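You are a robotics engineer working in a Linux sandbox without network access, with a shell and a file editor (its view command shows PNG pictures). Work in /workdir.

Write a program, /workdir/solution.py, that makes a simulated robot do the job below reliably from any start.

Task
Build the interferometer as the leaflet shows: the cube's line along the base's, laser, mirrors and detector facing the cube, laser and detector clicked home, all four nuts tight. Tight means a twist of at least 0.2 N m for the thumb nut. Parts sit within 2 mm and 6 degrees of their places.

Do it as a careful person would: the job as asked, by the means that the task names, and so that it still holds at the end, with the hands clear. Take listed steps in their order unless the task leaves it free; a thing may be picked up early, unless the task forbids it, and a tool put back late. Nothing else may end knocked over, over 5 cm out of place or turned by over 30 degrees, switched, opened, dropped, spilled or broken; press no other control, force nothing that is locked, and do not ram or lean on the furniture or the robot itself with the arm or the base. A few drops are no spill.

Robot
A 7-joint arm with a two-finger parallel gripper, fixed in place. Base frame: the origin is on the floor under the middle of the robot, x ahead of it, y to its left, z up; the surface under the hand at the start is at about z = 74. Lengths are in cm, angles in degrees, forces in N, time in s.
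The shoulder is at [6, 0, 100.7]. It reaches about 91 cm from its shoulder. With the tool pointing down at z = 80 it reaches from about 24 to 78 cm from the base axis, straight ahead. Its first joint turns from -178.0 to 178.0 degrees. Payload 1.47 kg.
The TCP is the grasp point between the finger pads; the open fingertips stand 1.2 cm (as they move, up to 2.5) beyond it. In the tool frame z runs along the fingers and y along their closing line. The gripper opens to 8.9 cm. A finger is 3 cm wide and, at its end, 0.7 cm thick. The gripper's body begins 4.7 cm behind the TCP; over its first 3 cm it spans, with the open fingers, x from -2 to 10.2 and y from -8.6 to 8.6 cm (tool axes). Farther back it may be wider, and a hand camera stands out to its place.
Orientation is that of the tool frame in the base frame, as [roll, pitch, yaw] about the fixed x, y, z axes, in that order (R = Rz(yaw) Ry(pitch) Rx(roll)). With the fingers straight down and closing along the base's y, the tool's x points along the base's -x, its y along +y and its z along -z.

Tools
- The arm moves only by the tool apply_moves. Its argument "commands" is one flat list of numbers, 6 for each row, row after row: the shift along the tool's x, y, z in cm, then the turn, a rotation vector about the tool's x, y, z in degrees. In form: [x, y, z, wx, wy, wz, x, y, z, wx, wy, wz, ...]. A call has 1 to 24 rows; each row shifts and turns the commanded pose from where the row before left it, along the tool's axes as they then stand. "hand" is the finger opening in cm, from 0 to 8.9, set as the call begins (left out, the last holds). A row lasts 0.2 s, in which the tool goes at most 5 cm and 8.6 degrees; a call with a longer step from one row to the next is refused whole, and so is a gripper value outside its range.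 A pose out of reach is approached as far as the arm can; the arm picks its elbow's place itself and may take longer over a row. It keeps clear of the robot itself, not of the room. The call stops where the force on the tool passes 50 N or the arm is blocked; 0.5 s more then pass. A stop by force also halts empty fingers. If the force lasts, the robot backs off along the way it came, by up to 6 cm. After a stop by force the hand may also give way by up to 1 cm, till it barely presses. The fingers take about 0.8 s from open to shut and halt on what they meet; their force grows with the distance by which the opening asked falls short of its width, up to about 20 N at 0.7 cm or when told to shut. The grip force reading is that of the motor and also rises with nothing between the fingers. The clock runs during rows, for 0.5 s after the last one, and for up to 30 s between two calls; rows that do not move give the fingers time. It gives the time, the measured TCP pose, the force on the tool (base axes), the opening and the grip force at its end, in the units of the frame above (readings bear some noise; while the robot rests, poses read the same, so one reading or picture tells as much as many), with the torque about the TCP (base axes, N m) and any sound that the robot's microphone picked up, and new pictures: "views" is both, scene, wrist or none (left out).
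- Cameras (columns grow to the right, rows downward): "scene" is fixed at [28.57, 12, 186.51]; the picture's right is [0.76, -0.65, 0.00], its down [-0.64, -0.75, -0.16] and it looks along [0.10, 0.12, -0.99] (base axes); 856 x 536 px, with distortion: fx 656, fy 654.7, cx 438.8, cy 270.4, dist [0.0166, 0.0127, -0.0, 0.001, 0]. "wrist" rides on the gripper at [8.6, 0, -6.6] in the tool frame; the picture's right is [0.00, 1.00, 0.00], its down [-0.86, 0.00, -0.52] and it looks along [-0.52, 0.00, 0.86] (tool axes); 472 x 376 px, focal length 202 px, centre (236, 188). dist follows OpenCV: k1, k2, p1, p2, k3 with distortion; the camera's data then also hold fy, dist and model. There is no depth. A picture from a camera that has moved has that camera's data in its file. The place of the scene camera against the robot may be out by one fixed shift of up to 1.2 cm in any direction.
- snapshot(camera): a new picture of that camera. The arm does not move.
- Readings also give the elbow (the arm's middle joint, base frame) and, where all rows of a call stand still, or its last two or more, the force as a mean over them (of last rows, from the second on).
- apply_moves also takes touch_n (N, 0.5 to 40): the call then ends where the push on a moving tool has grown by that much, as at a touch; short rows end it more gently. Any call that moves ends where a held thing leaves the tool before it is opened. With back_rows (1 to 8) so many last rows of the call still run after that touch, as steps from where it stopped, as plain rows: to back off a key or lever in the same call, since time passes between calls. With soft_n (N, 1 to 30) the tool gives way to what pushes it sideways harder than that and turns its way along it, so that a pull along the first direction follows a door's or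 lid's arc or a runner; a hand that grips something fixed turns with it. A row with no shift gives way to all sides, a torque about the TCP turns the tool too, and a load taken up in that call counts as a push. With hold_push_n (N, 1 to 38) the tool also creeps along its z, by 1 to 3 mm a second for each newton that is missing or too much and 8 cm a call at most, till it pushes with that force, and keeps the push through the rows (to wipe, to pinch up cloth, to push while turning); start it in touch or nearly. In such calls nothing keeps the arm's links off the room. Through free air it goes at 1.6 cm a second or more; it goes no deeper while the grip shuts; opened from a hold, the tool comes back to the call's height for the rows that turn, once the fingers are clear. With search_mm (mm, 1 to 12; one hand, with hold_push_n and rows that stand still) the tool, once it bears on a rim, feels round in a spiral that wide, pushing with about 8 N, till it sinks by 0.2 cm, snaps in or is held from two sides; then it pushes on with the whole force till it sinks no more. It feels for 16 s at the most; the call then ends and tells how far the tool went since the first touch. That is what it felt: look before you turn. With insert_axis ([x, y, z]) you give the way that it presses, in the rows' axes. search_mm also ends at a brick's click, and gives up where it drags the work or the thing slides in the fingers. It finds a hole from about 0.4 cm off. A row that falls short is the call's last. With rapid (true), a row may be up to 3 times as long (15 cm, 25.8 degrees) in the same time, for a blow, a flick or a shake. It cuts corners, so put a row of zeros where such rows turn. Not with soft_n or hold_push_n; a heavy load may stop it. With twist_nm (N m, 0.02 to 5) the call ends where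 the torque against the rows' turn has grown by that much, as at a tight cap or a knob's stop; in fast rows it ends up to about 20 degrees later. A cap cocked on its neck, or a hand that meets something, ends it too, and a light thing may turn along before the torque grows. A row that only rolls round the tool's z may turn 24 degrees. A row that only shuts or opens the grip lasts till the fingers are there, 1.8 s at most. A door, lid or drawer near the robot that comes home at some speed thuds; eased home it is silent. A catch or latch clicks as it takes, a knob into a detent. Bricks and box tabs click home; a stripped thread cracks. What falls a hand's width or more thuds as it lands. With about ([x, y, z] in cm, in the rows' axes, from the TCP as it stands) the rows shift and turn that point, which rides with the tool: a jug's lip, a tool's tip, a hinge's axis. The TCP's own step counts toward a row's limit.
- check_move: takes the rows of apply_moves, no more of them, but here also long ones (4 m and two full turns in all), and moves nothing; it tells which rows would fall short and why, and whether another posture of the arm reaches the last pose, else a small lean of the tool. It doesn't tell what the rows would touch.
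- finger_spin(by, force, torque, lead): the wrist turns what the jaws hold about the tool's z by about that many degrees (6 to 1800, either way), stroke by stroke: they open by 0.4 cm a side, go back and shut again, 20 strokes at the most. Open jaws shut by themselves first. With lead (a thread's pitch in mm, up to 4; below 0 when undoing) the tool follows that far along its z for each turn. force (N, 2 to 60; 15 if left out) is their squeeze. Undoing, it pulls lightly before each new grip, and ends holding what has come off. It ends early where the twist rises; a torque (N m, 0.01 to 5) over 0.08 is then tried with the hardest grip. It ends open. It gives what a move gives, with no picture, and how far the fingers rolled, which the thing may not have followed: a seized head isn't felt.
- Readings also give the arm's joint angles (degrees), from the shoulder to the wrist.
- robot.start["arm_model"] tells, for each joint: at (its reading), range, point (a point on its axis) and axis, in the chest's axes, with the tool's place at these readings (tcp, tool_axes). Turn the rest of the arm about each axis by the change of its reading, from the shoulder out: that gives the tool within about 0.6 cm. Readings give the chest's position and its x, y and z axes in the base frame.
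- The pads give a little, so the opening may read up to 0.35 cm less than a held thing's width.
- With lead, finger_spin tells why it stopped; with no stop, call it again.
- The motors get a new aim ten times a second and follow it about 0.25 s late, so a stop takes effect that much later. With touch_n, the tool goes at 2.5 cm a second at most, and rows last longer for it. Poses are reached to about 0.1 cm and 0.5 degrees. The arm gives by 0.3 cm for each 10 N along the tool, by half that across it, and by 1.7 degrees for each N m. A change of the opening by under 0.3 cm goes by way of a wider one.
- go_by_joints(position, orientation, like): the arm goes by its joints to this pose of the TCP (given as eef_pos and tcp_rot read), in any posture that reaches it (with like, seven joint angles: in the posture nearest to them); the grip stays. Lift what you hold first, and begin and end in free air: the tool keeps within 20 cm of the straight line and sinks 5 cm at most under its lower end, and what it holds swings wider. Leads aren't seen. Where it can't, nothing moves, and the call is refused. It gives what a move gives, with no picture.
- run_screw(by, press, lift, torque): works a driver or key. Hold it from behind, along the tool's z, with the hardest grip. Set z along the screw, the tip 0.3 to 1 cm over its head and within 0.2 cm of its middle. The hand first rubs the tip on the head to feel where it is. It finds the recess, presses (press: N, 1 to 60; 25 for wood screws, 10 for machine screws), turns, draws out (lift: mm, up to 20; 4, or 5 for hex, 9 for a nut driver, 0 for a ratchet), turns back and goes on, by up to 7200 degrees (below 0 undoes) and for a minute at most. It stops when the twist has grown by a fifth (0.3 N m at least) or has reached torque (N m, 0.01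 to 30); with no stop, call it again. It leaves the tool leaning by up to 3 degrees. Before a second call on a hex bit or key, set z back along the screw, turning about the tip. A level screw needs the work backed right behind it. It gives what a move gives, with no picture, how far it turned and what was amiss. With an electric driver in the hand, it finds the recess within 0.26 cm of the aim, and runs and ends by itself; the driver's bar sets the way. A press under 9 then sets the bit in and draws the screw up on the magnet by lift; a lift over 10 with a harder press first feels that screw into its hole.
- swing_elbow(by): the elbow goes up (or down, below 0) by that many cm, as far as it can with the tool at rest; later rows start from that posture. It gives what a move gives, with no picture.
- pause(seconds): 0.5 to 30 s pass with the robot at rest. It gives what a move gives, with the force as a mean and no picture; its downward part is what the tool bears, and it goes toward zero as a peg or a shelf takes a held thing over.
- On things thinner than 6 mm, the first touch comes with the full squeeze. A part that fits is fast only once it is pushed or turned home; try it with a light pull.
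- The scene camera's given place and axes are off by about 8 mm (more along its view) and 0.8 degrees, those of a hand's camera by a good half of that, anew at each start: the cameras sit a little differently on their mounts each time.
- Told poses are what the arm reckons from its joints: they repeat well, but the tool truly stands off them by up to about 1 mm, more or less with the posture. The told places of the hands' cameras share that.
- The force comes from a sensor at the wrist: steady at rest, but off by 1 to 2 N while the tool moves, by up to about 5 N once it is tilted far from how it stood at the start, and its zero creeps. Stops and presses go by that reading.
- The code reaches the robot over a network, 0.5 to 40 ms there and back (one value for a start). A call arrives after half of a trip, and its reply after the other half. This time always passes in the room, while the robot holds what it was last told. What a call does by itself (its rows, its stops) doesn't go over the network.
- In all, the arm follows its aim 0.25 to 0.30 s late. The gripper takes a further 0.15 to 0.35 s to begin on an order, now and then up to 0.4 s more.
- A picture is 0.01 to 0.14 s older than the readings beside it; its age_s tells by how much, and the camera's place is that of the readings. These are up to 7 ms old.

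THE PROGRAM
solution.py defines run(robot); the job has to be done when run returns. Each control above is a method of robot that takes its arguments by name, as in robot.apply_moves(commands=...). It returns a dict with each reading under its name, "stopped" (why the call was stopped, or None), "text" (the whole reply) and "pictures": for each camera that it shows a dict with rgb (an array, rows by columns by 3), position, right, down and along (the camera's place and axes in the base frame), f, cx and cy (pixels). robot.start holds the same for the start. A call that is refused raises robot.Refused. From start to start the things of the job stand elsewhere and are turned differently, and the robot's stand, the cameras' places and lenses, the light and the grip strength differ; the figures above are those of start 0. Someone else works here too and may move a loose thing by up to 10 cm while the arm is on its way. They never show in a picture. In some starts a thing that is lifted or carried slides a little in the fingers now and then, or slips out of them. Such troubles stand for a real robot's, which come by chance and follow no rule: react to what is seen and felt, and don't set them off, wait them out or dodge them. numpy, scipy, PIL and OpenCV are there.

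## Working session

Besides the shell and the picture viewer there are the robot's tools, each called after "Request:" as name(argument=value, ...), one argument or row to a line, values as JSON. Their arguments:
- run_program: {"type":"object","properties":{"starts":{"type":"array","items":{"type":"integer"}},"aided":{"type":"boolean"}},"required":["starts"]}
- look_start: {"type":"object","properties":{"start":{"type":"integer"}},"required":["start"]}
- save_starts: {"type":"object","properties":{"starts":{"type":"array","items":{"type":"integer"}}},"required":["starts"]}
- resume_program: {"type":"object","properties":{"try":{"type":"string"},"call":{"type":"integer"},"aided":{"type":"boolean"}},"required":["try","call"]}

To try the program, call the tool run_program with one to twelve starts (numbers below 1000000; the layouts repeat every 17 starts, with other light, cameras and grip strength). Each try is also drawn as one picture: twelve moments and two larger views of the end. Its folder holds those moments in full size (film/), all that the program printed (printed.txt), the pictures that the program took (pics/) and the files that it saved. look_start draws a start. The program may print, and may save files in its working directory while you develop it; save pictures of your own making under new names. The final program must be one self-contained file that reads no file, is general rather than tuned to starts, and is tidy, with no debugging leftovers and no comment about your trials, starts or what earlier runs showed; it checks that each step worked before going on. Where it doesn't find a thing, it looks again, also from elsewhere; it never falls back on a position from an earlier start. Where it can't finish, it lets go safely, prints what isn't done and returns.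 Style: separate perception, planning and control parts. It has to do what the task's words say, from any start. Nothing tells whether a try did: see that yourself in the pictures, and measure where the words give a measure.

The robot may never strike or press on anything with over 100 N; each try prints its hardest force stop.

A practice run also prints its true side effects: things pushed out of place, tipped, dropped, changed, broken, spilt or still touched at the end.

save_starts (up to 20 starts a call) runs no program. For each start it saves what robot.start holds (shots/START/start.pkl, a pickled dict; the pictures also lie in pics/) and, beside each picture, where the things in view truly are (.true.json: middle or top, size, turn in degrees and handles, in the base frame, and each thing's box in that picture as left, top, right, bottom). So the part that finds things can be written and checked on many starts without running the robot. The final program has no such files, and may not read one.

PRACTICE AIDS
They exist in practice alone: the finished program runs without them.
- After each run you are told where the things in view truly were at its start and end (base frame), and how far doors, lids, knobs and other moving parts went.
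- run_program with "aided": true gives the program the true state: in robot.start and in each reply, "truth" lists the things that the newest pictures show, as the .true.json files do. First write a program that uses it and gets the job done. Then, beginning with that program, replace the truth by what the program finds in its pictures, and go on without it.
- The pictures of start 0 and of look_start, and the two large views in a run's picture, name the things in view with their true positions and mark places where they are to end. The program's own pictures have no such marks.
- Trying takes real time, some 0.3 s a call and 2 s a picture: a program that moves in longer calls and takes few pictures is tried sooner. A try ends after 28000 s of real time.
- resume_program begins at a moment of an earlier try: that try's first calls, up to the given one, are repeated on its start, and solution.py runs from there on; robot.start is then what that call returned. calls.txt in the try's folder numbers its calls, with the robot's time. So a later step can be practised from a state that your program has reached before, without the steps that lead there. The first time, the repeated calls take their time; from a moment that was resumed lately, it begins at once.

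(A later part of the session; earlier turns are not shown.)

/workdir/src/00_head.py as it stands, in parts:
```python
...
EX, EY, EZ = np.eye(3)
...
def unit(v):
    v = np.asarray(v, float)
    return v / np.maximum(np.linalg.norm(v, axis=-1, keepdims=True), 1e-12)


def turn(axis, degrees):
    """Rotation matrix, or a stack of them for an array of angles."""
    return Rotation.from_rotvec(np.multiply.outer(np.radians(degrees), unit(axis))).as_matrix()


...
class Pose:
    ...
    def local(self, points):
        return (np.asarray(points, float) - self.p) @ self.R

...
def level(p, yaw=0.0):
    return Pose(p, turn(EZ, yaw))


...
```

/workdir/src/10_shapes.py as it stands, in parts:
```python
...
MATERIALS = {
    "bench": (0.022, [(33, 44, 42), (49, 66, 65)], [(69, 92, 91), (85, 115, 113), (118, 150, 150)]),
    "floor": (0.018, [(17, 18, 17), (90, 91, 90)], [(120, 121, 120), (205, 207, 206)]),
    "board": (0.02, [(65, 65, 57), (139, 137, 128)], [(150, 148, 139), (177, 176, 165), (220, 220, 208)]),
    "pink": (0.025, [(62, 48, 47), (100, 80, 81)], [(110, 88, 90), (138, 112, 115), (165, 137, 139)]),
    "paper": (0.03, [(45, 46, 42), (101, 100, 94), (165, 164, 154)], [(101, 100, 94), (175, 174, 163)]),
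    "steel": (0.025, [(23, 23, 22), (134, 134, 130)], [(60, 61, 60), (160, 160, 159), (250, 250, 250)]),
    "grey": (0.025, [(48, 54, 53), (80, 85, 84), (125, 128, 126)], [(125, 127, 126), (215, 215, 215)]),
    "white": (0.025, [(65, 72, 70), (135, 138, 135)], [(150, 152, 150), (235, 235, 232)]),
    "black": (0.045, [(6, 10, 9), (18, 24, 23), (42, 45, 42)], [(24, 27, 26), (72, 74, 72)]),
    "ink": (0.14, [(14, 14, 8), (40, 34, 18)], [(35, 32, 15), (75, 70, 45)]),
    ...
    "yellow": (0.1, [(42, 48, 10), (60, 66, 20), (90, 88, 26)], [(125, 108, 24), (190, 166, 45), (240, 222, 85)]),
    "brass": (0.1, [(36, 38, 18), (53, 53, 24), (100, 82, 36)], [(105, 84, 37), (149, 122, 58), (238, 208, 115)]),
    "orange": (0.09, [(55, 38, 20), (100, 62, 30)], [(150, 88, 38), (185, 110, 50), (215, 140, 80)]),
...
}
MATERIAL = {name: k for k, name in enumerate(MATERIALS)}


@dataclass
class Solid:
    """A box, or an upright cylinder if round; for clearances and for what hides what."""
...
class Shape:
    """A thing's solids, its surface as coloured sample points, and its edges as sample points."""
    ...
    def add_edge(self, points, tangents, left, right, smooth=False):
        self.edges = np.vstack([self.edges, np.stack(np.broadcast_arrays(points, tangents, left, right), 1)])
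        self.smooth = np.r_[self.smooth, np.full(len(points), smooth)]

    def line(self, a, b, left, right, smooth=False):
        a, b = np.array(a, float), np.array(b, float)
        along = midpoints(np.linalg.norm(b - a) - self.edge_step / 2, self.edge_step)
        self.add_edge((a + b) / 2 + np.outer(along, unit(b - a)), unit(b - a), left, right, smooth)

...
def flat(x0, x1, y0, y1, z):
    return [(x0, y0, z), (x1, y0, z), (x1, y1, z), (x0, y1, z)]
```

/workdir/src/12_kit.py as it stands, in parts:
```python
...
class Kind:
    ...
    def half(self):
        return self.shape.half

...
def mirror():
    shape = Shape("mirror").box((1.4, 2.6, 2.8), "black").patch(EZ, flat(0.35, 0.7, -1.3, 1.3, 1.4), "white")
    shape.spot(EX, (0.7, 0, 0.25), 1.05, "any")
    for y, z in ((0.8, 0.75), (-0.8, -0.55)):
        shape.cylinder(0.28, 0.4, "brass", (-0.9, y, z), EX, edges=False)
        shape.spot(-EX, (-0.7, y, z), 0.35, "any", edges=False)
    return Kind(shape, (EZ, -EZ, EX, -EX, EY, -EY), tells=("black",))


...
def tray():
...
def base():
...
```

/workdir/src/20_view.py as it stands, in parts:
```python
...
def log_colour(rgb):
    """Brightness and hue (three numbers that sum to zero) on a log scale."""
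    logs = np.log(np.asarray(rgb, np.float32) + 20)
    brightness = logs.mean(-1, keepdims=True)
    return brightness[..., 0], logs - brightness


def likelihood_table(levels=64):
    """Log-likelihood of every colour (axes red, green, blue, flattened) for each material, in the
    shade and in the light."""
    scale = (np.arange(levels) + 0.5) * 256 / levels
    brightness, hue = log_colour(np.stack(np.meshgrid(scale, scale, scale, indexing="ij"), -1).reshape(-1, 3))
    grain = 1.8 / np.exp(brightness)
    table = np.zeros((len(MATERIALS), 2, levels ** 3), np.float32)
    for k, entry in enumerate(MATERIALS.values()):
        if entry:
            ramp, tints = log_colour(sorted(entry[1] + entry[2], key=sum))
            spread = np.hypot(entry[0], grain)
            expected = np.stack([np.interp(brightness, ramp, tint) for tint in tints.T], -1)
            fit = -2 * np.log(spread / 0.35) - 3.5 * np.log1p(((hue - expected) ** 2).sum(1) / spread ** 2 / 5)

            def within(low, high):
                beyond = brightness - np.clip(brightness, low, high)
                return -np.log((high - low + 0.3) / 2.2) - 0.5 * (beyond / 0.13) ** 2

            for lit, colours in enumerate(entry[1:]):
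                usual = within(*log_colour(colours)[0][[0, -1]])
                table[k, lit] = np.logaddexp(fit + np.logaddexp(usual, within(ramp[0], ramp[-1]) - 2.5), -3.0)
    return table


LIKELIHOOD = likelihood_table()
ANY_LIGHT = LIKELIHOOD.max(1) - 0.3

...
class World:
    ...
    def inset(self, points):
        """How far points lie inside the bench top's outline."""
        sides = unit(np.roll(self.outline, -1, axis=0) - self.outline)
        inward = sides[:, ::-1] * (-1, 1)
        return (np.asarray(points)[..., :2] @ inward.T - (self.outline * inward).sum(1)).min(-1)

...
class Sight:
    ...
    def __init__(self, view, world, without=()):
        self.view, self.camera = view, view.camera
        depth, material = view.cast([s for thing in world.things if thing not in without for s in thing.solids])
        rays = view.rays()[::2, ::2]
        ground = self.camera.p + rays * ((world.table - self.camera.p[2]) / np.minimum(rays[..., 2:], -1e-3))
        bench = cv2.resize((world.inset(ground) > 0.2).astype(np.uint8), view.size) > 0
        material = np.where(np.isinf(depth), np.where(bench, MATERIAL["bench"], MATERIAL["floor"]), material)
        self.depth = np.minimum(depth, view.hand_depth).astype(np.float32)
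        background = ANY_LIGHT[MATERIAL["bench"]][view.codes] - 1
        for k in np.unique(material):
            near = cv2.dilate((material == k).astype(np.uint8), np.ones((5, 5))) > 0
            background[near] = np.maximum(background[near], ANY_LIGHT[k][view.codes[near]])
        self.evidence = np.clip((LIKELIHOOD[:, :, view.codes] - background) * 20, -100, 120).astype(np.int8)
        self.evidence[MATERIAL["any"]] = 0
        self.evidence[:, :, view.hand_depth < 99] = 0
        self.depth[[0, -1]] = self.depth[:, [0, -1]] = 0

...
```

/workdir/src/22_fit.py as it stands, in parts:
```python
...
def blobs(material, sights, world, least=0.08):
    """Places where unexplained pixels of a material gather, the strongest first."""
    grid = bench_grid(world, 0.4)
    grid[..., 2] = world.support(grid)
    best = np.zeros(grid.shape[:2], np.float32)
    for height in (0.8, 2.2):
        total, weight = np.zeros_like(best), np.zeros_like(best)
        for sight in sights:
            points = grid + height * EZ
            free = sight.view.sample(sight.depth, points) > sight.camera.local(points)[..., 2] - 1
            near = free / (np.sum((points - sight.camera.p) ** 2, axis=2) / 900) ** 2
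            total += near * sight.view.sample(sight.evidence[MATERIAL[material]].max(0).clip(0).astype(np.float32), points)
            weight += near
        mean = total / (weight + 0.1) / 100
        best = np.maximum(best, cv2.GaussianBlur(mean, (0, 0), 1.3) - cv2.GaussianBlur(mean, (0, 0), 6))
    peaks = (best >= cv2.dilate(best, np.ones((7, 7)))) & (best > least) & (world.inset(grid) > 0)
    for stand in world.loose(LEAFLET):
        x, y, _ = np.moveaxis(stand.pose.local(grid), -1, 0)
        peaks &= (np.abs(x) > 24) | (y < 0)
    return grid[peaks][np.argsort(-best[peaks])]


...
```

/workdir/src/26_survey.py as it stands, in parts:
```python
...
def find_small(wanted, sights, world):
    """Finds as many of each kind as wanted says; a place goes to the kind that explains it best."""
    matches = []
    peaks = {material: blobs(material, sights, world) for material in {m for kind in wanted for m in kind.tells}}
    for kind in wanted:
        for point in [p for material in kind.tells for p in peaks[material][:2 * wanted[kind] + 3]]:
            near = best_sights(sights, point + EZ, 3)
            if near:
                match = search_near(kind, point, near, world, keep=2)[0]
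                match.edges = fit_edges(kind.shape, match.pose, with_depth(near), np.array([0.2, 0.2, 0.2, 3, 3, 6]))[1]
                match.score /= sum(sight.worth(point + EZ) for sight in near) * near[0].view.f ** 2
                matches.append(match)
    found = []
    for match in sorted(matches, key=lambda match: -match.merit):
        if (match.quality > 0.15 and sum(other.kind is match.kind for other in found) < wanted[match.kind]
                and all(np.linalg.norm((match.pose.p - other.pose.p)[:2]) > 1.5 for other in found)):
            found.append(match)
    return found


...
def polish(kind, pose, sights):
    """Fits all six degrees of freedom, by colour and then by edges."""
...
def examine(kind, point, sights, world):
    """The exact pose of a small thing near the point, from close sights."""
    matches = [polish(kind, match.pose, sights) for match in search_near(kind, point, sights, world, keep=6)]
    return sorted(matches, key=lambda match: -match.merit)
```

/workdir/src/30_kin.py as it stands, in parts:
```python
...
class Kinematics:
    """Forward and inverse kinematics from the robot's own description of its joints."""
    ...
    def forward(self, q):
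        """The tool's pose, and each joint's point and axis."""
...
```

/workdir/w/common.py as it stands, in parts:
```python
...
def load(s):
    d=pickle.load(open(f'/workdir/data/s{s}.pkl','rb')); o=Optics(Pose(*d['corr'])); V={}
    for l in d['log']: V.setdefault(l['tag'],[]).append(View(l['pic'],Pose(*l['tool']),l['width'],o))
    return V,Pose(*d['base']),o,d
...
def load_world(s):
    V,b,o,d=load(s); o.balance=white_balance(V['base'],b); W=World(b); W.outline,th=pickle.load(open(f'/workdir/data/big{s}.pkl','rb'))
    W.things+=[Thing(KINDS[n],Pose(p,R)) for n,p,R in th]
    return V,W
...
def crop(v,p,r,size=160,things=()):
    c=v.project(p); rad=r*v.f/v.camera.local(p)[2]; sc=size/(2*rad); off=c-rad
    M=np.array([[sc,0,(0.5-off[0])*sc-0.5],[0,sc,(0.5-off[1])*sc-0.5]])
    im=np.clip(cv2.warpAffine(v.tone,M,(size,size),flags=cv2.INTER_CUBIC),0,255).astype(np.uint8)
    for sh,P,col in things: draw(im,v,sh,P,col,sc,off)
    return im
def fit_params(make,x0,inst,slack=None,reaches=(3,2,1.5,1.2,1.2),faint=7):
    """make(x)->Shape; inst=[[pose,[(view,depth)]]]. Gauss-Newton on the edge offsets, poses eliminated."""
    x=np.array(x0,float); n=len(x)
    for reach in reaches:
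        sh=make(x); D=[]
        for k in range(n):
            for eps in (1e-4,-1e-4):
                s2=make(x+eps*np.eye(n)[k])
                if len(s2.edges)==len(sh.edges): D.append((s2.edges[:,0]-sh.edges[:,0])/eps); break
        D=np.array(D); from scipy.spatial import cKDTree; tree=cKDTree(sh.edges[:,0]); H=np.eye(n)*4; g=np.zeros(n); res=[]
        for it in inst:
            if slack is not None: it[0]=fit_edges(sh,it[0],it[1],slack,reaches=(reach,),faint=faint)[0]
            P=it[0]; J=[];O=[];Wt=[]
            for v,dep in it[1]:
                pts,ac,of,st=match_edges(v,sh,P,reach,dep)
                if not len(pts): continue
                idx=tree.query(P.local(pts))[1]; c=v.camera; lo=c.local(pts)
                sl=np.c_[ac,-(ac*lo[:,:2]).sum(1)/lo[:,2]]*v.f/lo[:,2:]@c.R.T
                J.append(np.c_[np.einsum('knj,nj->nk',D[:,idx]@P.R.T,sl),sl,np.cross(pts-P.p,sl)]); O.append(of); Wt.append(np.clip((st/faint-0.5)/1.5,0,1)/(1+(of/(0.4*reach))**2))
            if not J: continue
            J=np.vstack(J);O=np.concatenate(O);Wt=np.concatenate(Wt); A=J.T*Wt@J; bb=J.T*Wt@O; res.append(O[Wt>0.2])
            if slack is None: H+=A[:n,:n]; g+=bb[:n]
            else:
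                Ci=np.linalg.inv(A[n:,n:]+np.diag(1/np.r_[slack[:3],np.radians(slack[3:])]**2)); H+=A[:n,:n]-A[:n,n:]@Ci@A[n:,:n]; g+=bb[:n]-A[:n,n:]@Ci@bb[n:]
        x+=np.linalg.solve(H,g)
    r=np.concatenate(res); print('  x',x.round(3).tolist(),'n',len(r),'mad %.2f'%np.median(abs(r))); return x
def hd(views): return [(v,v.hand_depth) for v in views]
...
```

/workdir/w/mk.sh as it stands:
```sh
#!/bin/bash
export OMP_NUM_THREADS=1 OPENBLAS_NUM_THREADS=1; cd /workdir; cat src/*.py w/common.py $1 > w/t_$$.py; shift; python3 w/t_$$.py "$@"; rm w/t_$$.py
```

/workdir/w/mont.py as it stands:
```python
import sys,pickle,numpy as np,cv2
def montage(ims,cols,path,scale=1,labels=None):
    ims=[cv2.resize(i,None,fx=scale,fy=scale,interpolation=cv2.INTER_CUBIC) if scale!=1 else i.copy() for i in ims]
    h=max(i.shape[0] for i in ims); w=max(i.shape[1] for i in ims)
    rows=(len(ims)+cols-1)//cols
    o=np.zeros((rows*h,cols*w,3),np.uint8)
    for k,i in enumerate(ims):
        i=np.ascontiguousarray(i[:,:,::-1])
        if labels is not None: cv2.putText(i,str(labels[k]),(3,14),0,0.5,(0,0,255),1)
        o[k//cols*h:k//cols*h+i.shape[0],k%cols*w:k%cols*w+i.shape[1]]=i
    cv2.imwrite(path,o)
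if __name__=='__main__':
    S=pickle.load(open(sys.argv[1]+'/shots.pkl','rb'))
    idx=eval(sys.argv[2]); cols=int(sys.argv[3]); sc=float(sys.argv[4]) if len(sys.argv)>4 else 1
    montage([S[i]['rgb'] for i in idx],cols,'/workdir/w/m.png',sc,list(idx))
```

```bash
cd /workdir && python3 - <<'E'
s=open('src/20_view.py').read()
a=s.index('def likelihood_table'); b=s.index('LIKELIHOOD = likelihood_table()')
s=s[:a]+'''def likelihood_table(levels=64):
    """Log-likelihood of every colour (axes red, green, blue, flattened) for each material, in the
    shade and in the light."""
    scale = (np.arange(levels) + 0.5) * 256 / levels
    brightness, hue = log_colour(np.stack(np.meshgrid(scale, scale, scale, indexing="ij"), -1).reshape(-1, 3))
    grain = 1.8 / np.exp(brightness)

    def density(stray, colours):
        ramp, tints = log_colour(colours)
        spread = np.hypot(stray, grain)
        off_hue = sum((hue[:, k] - np.interp(brightness, ramp, tints[:, k])) ** 2 for k in range(3)) / spread ** 2
        beyond = (brightness - np.clip(brightness, ramp[0], ramp[-1])) / 0.13
        return 0.27 / spread ** 2 / (ramp[-1] - ramp[0] + 0.3) * (1 + off_hue / 5) ** -3.5 * np.exp(-beyond ** 2 / 2)

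    table = np.zeros((len(MATERIALS), 2, levels ** 3), np.float32)
    for k, (name, entry) in enumerate(MATERIALS.items()):
        if entry:
            stray, side, top = entry
            bounces = [(1, (1, 1, 1))] if name in SURROUNDINGS else BOUNCES
            shade = sum(share * density(stray, np.multiply(side, gain)) for share, gain in bounces)
            light = density(stray, top)
            table[k] = np.log([shade + 0.08 * light + 0.05, light + 0.08 * shade + 0.05])
    return table


'''+s[b:]
s=s.replace('''        self.evidence[MATERIAL["any"]] = 0
''','''        self.evidence[MATERIAL["any"]] = self.evidence[MATERIAL["silver"], 0] = 0
''')
open('src/20_view.py','w').write(s)
s=open('src/10_shapes.py').read()
s=s.replace('''    "ruby":''','''    "silver": (0.04, [(60, 80, 80), (95, 115, 115)], [(95, 97, 95), (250, 252, 255)]),
    "ruby":''')
s=s.replace('''MATERIAL = {name: k for k, name in enumerate(MATERIALS)}
''','''MATERIAL = {name: k for k, name in enumerate(MATERIALS)}
SURROUNDINGS = ("bench", "floor", "board", "pink", "paper", "steel")
# Upright faces are lit by what a part stands on: the bench, the foam board or the pink tray.
BOUNCES = [(0.6, (1, 1, 1)), (0.12, (1.45, 1.3, 1.22)), (0.12, (2, 1.6, 1.4)), (0.1, (1.18, 0.98, 0.99)), (0.06, (1.42, 0.9, 1))]
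''')
s=s.replace("(18, 24, 23), (42, 45, 42)]","(18, 24, 23), (34, 41, 38)]").replace("[(48, 54, 53), (80, 85, 84), (125, 128, 126)]","[(50, 57, 56), (75, 83, 82), (112, 119, 118)]").replace("[(36, 38, 18), (53, 53, 24), (100, 82, 36)]","[(36, 39, 18), (52, 54, 25), (80, 74, 34)]")
open('src/10_shapes.py','w').write(s)
s=open('src/12_kit.py').read()
s=s.replace('''(0.7, 0, 0.25), 1.05, "any")''','''(0.7, 0, 0.25), 1.05, "silver")''')
open('src/12_kit.py','w').write(s)
s=open('src/22_fit.py').read()
s=s.replace("(world.inset(grid) > 0)\n","(world.inset(grid) > -1.5)\n")
open('src/22_fit.py','w').write(s)
s=open('src/26_survey.py').read()
s=s.replace("2 * wanted[kind] + 3]","2 * wanted[kind] + 6]")
open('src/26_survey.py','w').write(s)
E
(w/mk.sh w/t_small.py 0 1 3 4 5 15 2 6 10 & w/mk.sh w/t_small.py 7 8 9 11 12 13 14 16; wait) | sort -n
```

```text
0 19 37 
1 17 39 MISS mirror t0 [-19. -11.   0.] | MISS cartridge t0 [-10. -19.  -1.] | MISS sleeve t0 [27. -8.  0.] | extra sleeve [-10. -18.   0.] q0.87
2 19 36 
3 17 38 MISS cartridge t0 [-22. -15.   0.] | MISS detector t0 [-17. -15.   0.]
4 19 38 
5 19 41 MISS mirror t0 [-46.   3.  -0.] | extra mirror [-22.  16.  -0.] q0.45
6 19 36 
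7 18 39 MISS mirror t0 [-24. -12.   0.]
8 19 40 
9 19 43 mirror d0.1 y-1 t0/0 q0.20
10 19 35 sleeve d0.2 y0 t0/0 q0.24
11 19 40 sleeve d0.1 y0 t0/0 q0.19
12 19 43 detector d0.0 y-0 t0/0 q0.18
13 19 42 MISS sleeve t0 [47. -5.  0.] | extra sleeve [-24.  30.  -1.] q0.76
14 19 37 
15 19 41 nut d0.6 y0 t90/0 q0.82
16 19 35 mirror d0.0 y-7 t0/0 q0.18
```

```bash
cd /workdir
cat > w/t1.py <<'E'
V,b,o,d=load(0); k=Kinematics(d['start']); T,pts,ax=k.forward(k.at); print(T.local(pts), k.low,k.high); print({a:(v if len(str(v))<100 else '..') for a,v in d['start'].items()})
D={s:load_world(s) for s in (0,2,3,5,6,7,11,12,14,9)}
def bs(x):
    sh=Shape('t',0.3,0.25)
    for kind,seat in SOCKETS:
        P=level(seat.p*(1,1,0),seat.yaw)
        for grow,sense in ((x[0],1),(x[1],-1)):
            if kind.period:
                h=kind.half[:2]+grow; c=P(flat(-h[0],h[0],-h[1],h[1],x[2]))
                for a,b in zip(c,np.roll(c,-1,0)):
                    n=sense*unit(((a+b)/2-P.p)*(1,1,0)); sh.line(a,b,EZ,n,True)
                    if sense==1: sh.line(a*(1,1,0)+n*x[3],b*(1,1,0)+n*x[3],n,n)
    return sh
for s,(V,W) in list(D.items()): fit_params(bs,[0.35,0.05,0.5,0],[[W.base.pose,hd(V['base'])]],np.array([.1,.1,.1,.01,.01,1]),reaches=(2,1.5,1.5,1.2,1.2))
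for n,(kind,seat) in enumerate(SOCKETS):
    def one(x):
        sh=Shape('t',0.3,0.2); P=level(seat.p*(1,1,0)+[x[0],x[1],0],seat.yaw)
        if kind.period:
            h=x[2:4]; c=P(flat(-h[0],h[0],-h[1],h[1],0.5))
            for a,b in zip(c,np.roll(c,-1,0)):
                n=unit(((a+b)/2-P.p)*(1,1,0)); sh.line(a,b,EZ,n,True); sh.line(a*(1,1,0),b*(1,1,0),n,n)
        else:
            sp=turn(EZ,np.arange(0,360,10))@EX; sh.add_edge(P.p+sp*x[2]+0.5*EZ,np.cross(EZ,sp),EZ,sp,True); sh.add_edge(P.p+sp*x[2],np.cross(EZ,sp),sp,sp)
        return sh
    print(kind.name,kind.half[:2],end=''); fit_params(one,[0,0,*(kind.half[:2]+0.35)],[[W.base.pose,hd(V['base'])] for V,W in D.values()],reaches=(2,1.5,1.5,1.2))
V,W=D[3]; ims=[crop(v,W.base.pose((1,0,0)),7,450) for v in (V['base'][0],V['base'][1],V['base'][3])]; montage(ims,3,'w/m.png')
E
w/mk.sh w/t1.py
```

```text
[[ 43.95   2.21   2.66]
 [ 43.95   2.21   2.66]
 [ 45.24 -15.06 -20.98]
 [ 40.22 -13.94 -22.07]
 [  6.89  -3.21 -24.68]
 [  6.89  -3.21 -24.68]
 [  0.    -0.01 -14.98]] [-175. -116. -175.   -3. -175.  -95. -175.] [175. 118. 175. 181. 175. 178. 175.]
{'stopped': None, 'text': '..', 't': 0.0, 'eef_pos': [49.96, -2.2, 103.38], 'tcp_rot': [-179.9, 0.0, -180.0], 'ft_force': [0.0, 0.0, 0.0], 'wrist_torque': [0.0, 0.0, 0.0], 'width': 8.88, 'finger_force': 0.1, 'joint angles': [85.7, -36.1, -69.4, 112.1, -33.8, 83.7, -155.1], 'elbow': [9.69, -16.12, 125.5], 'chest position': [0.0, -0.01, 100.69], 'chest axes': [[1.0, 0.0002, 0.0], [-0.0002, 1.0, 0.0], [0.0, 0.0, 1.0]], 'truth': '..', 'arm_model': '..'}Traceback (most recent call last):
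  File "/workdir/w/t_2548.py", line 1208, in <module>
    for s,(V,W) in list(D.items()): fit_params(bs,[0.35,0.05,0.5,0],[[W.base.pose,hd(V['base'])]],np.array([.1,.1,.1,.01,.01,1]),reaches=(2,1.5,1.5,1.2,1.2))
                                    ~~~~~~~~~~^^^^^^^^^^^^^^^^^^^^^^^^^^^^^^^^^^^^^^^^^^^^^^^^^^^^^^^^^^^^^^^^^^^^^^^^^^^^^^^^^^^^^^^^^^^^^^^^^^^^^^^^^^^^^^^
  File "/workdir/w/t_2548.py", line 1183, in fit_params
    Ci=np.linalg.inv(A[n:,n:]+np.diag(1/np.r_[slack[:3],np.radians(slack[3:])]**2)); H+=A[:n,:n]-A[:n,n:]@Ci@A[n:,:n]; g+=bb[:n]-A[:n,n:]@Ci@bb[n:]
                     ~~~~~~~~^~~~~~~~~~~~~~~~~~~~~~~~~~~~~~~~~~~~~~~~~~~~~~~~~~~~~
ValueError: operands could not be broadcast together with shapes (5,5) (6,6) 
```

View /workdir/w/m.png

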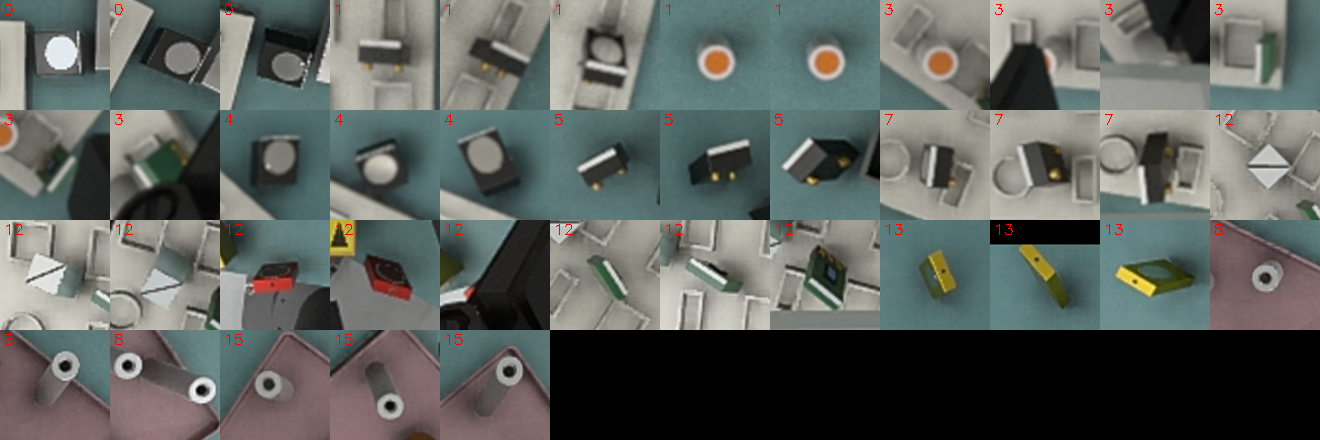

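```bash
cd /workdir && sed -i 's/x=np.array(x0,float); n=len(x)/x=np.array(x0,float)+0.00137; n=len(x)/' w/common.py && sed -i '1d' w/t1.py && w/mk.sh w/t1.py
```

```text
  x [0.358, 0.04, 0.437, -0.012] n 3375 mad 0.15
  x [0.363, 0.036, 0.433, -0.018] n 3290 mad 0.16
  x [0.347, 0.026, 0.311, 0.02] n 3041 mad 0.16
  x [0.359, 0.036, 0.381, -0.002] n 3334 mad 0.16
  x [0.362, 0.044, 0.429, -0.018] n 3232 mad 0.18
  x [0.358, 0.034, 0.36, 0.005] n 3243 mad 0.15
  x [0.358, 0.03, 0.362, -0.002] n 3161 mad 0.17
  x [0.36, 0.039, 0.418, -0.014] n 3264 mad 0.16
  x [0.36, 0.04, 0.415, -0.012] n 3304 mad 0.16
  x [0.363, 0.04, 0.432, -0.02] n 3288 mad 0.17
cube [1. 1.]  x [0.01, -0.0, 1.341, 1.342] n 3434 mad 0.13
mirror [0.7 1.3]  x [0.021, 0.012, 1.04, 1.64] n 3970 mad 0.14
mirror [0.7 1.3]  x [-0.003, 0.012, 1.042, 1.64] n 3791 mad 0.15
detector [0.4 1.3]  x [0.023, -0.011, 0.739, 1.64] n 3251 mad 0.14
laser [1.4 1. ]  x [-0.005, -0.024, 1.743, 1.338] n 4218 mad 0.15
lens [0.4 1.2]  x [0.001, -0.01, 0.742, 1.538] n 2664 mad 0.13
aperture [0.4 1.2]  x [-0.005, -0.016, 0.748, 1.539] n 2953 mad 0.16
cartridge [1.1 1.1]  x [-0.015, -0.009, 1.425, 1.451] n 2526 mad 0.20
filter [0.4 1.2]  x [0.017, -0.005, 0.744, 1.54] n 2922 mad 0.13
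wave plate [0.4 1.2]  x [0.004, 0.008, 0.74, 1.541] n 2853 mad 0.14
```

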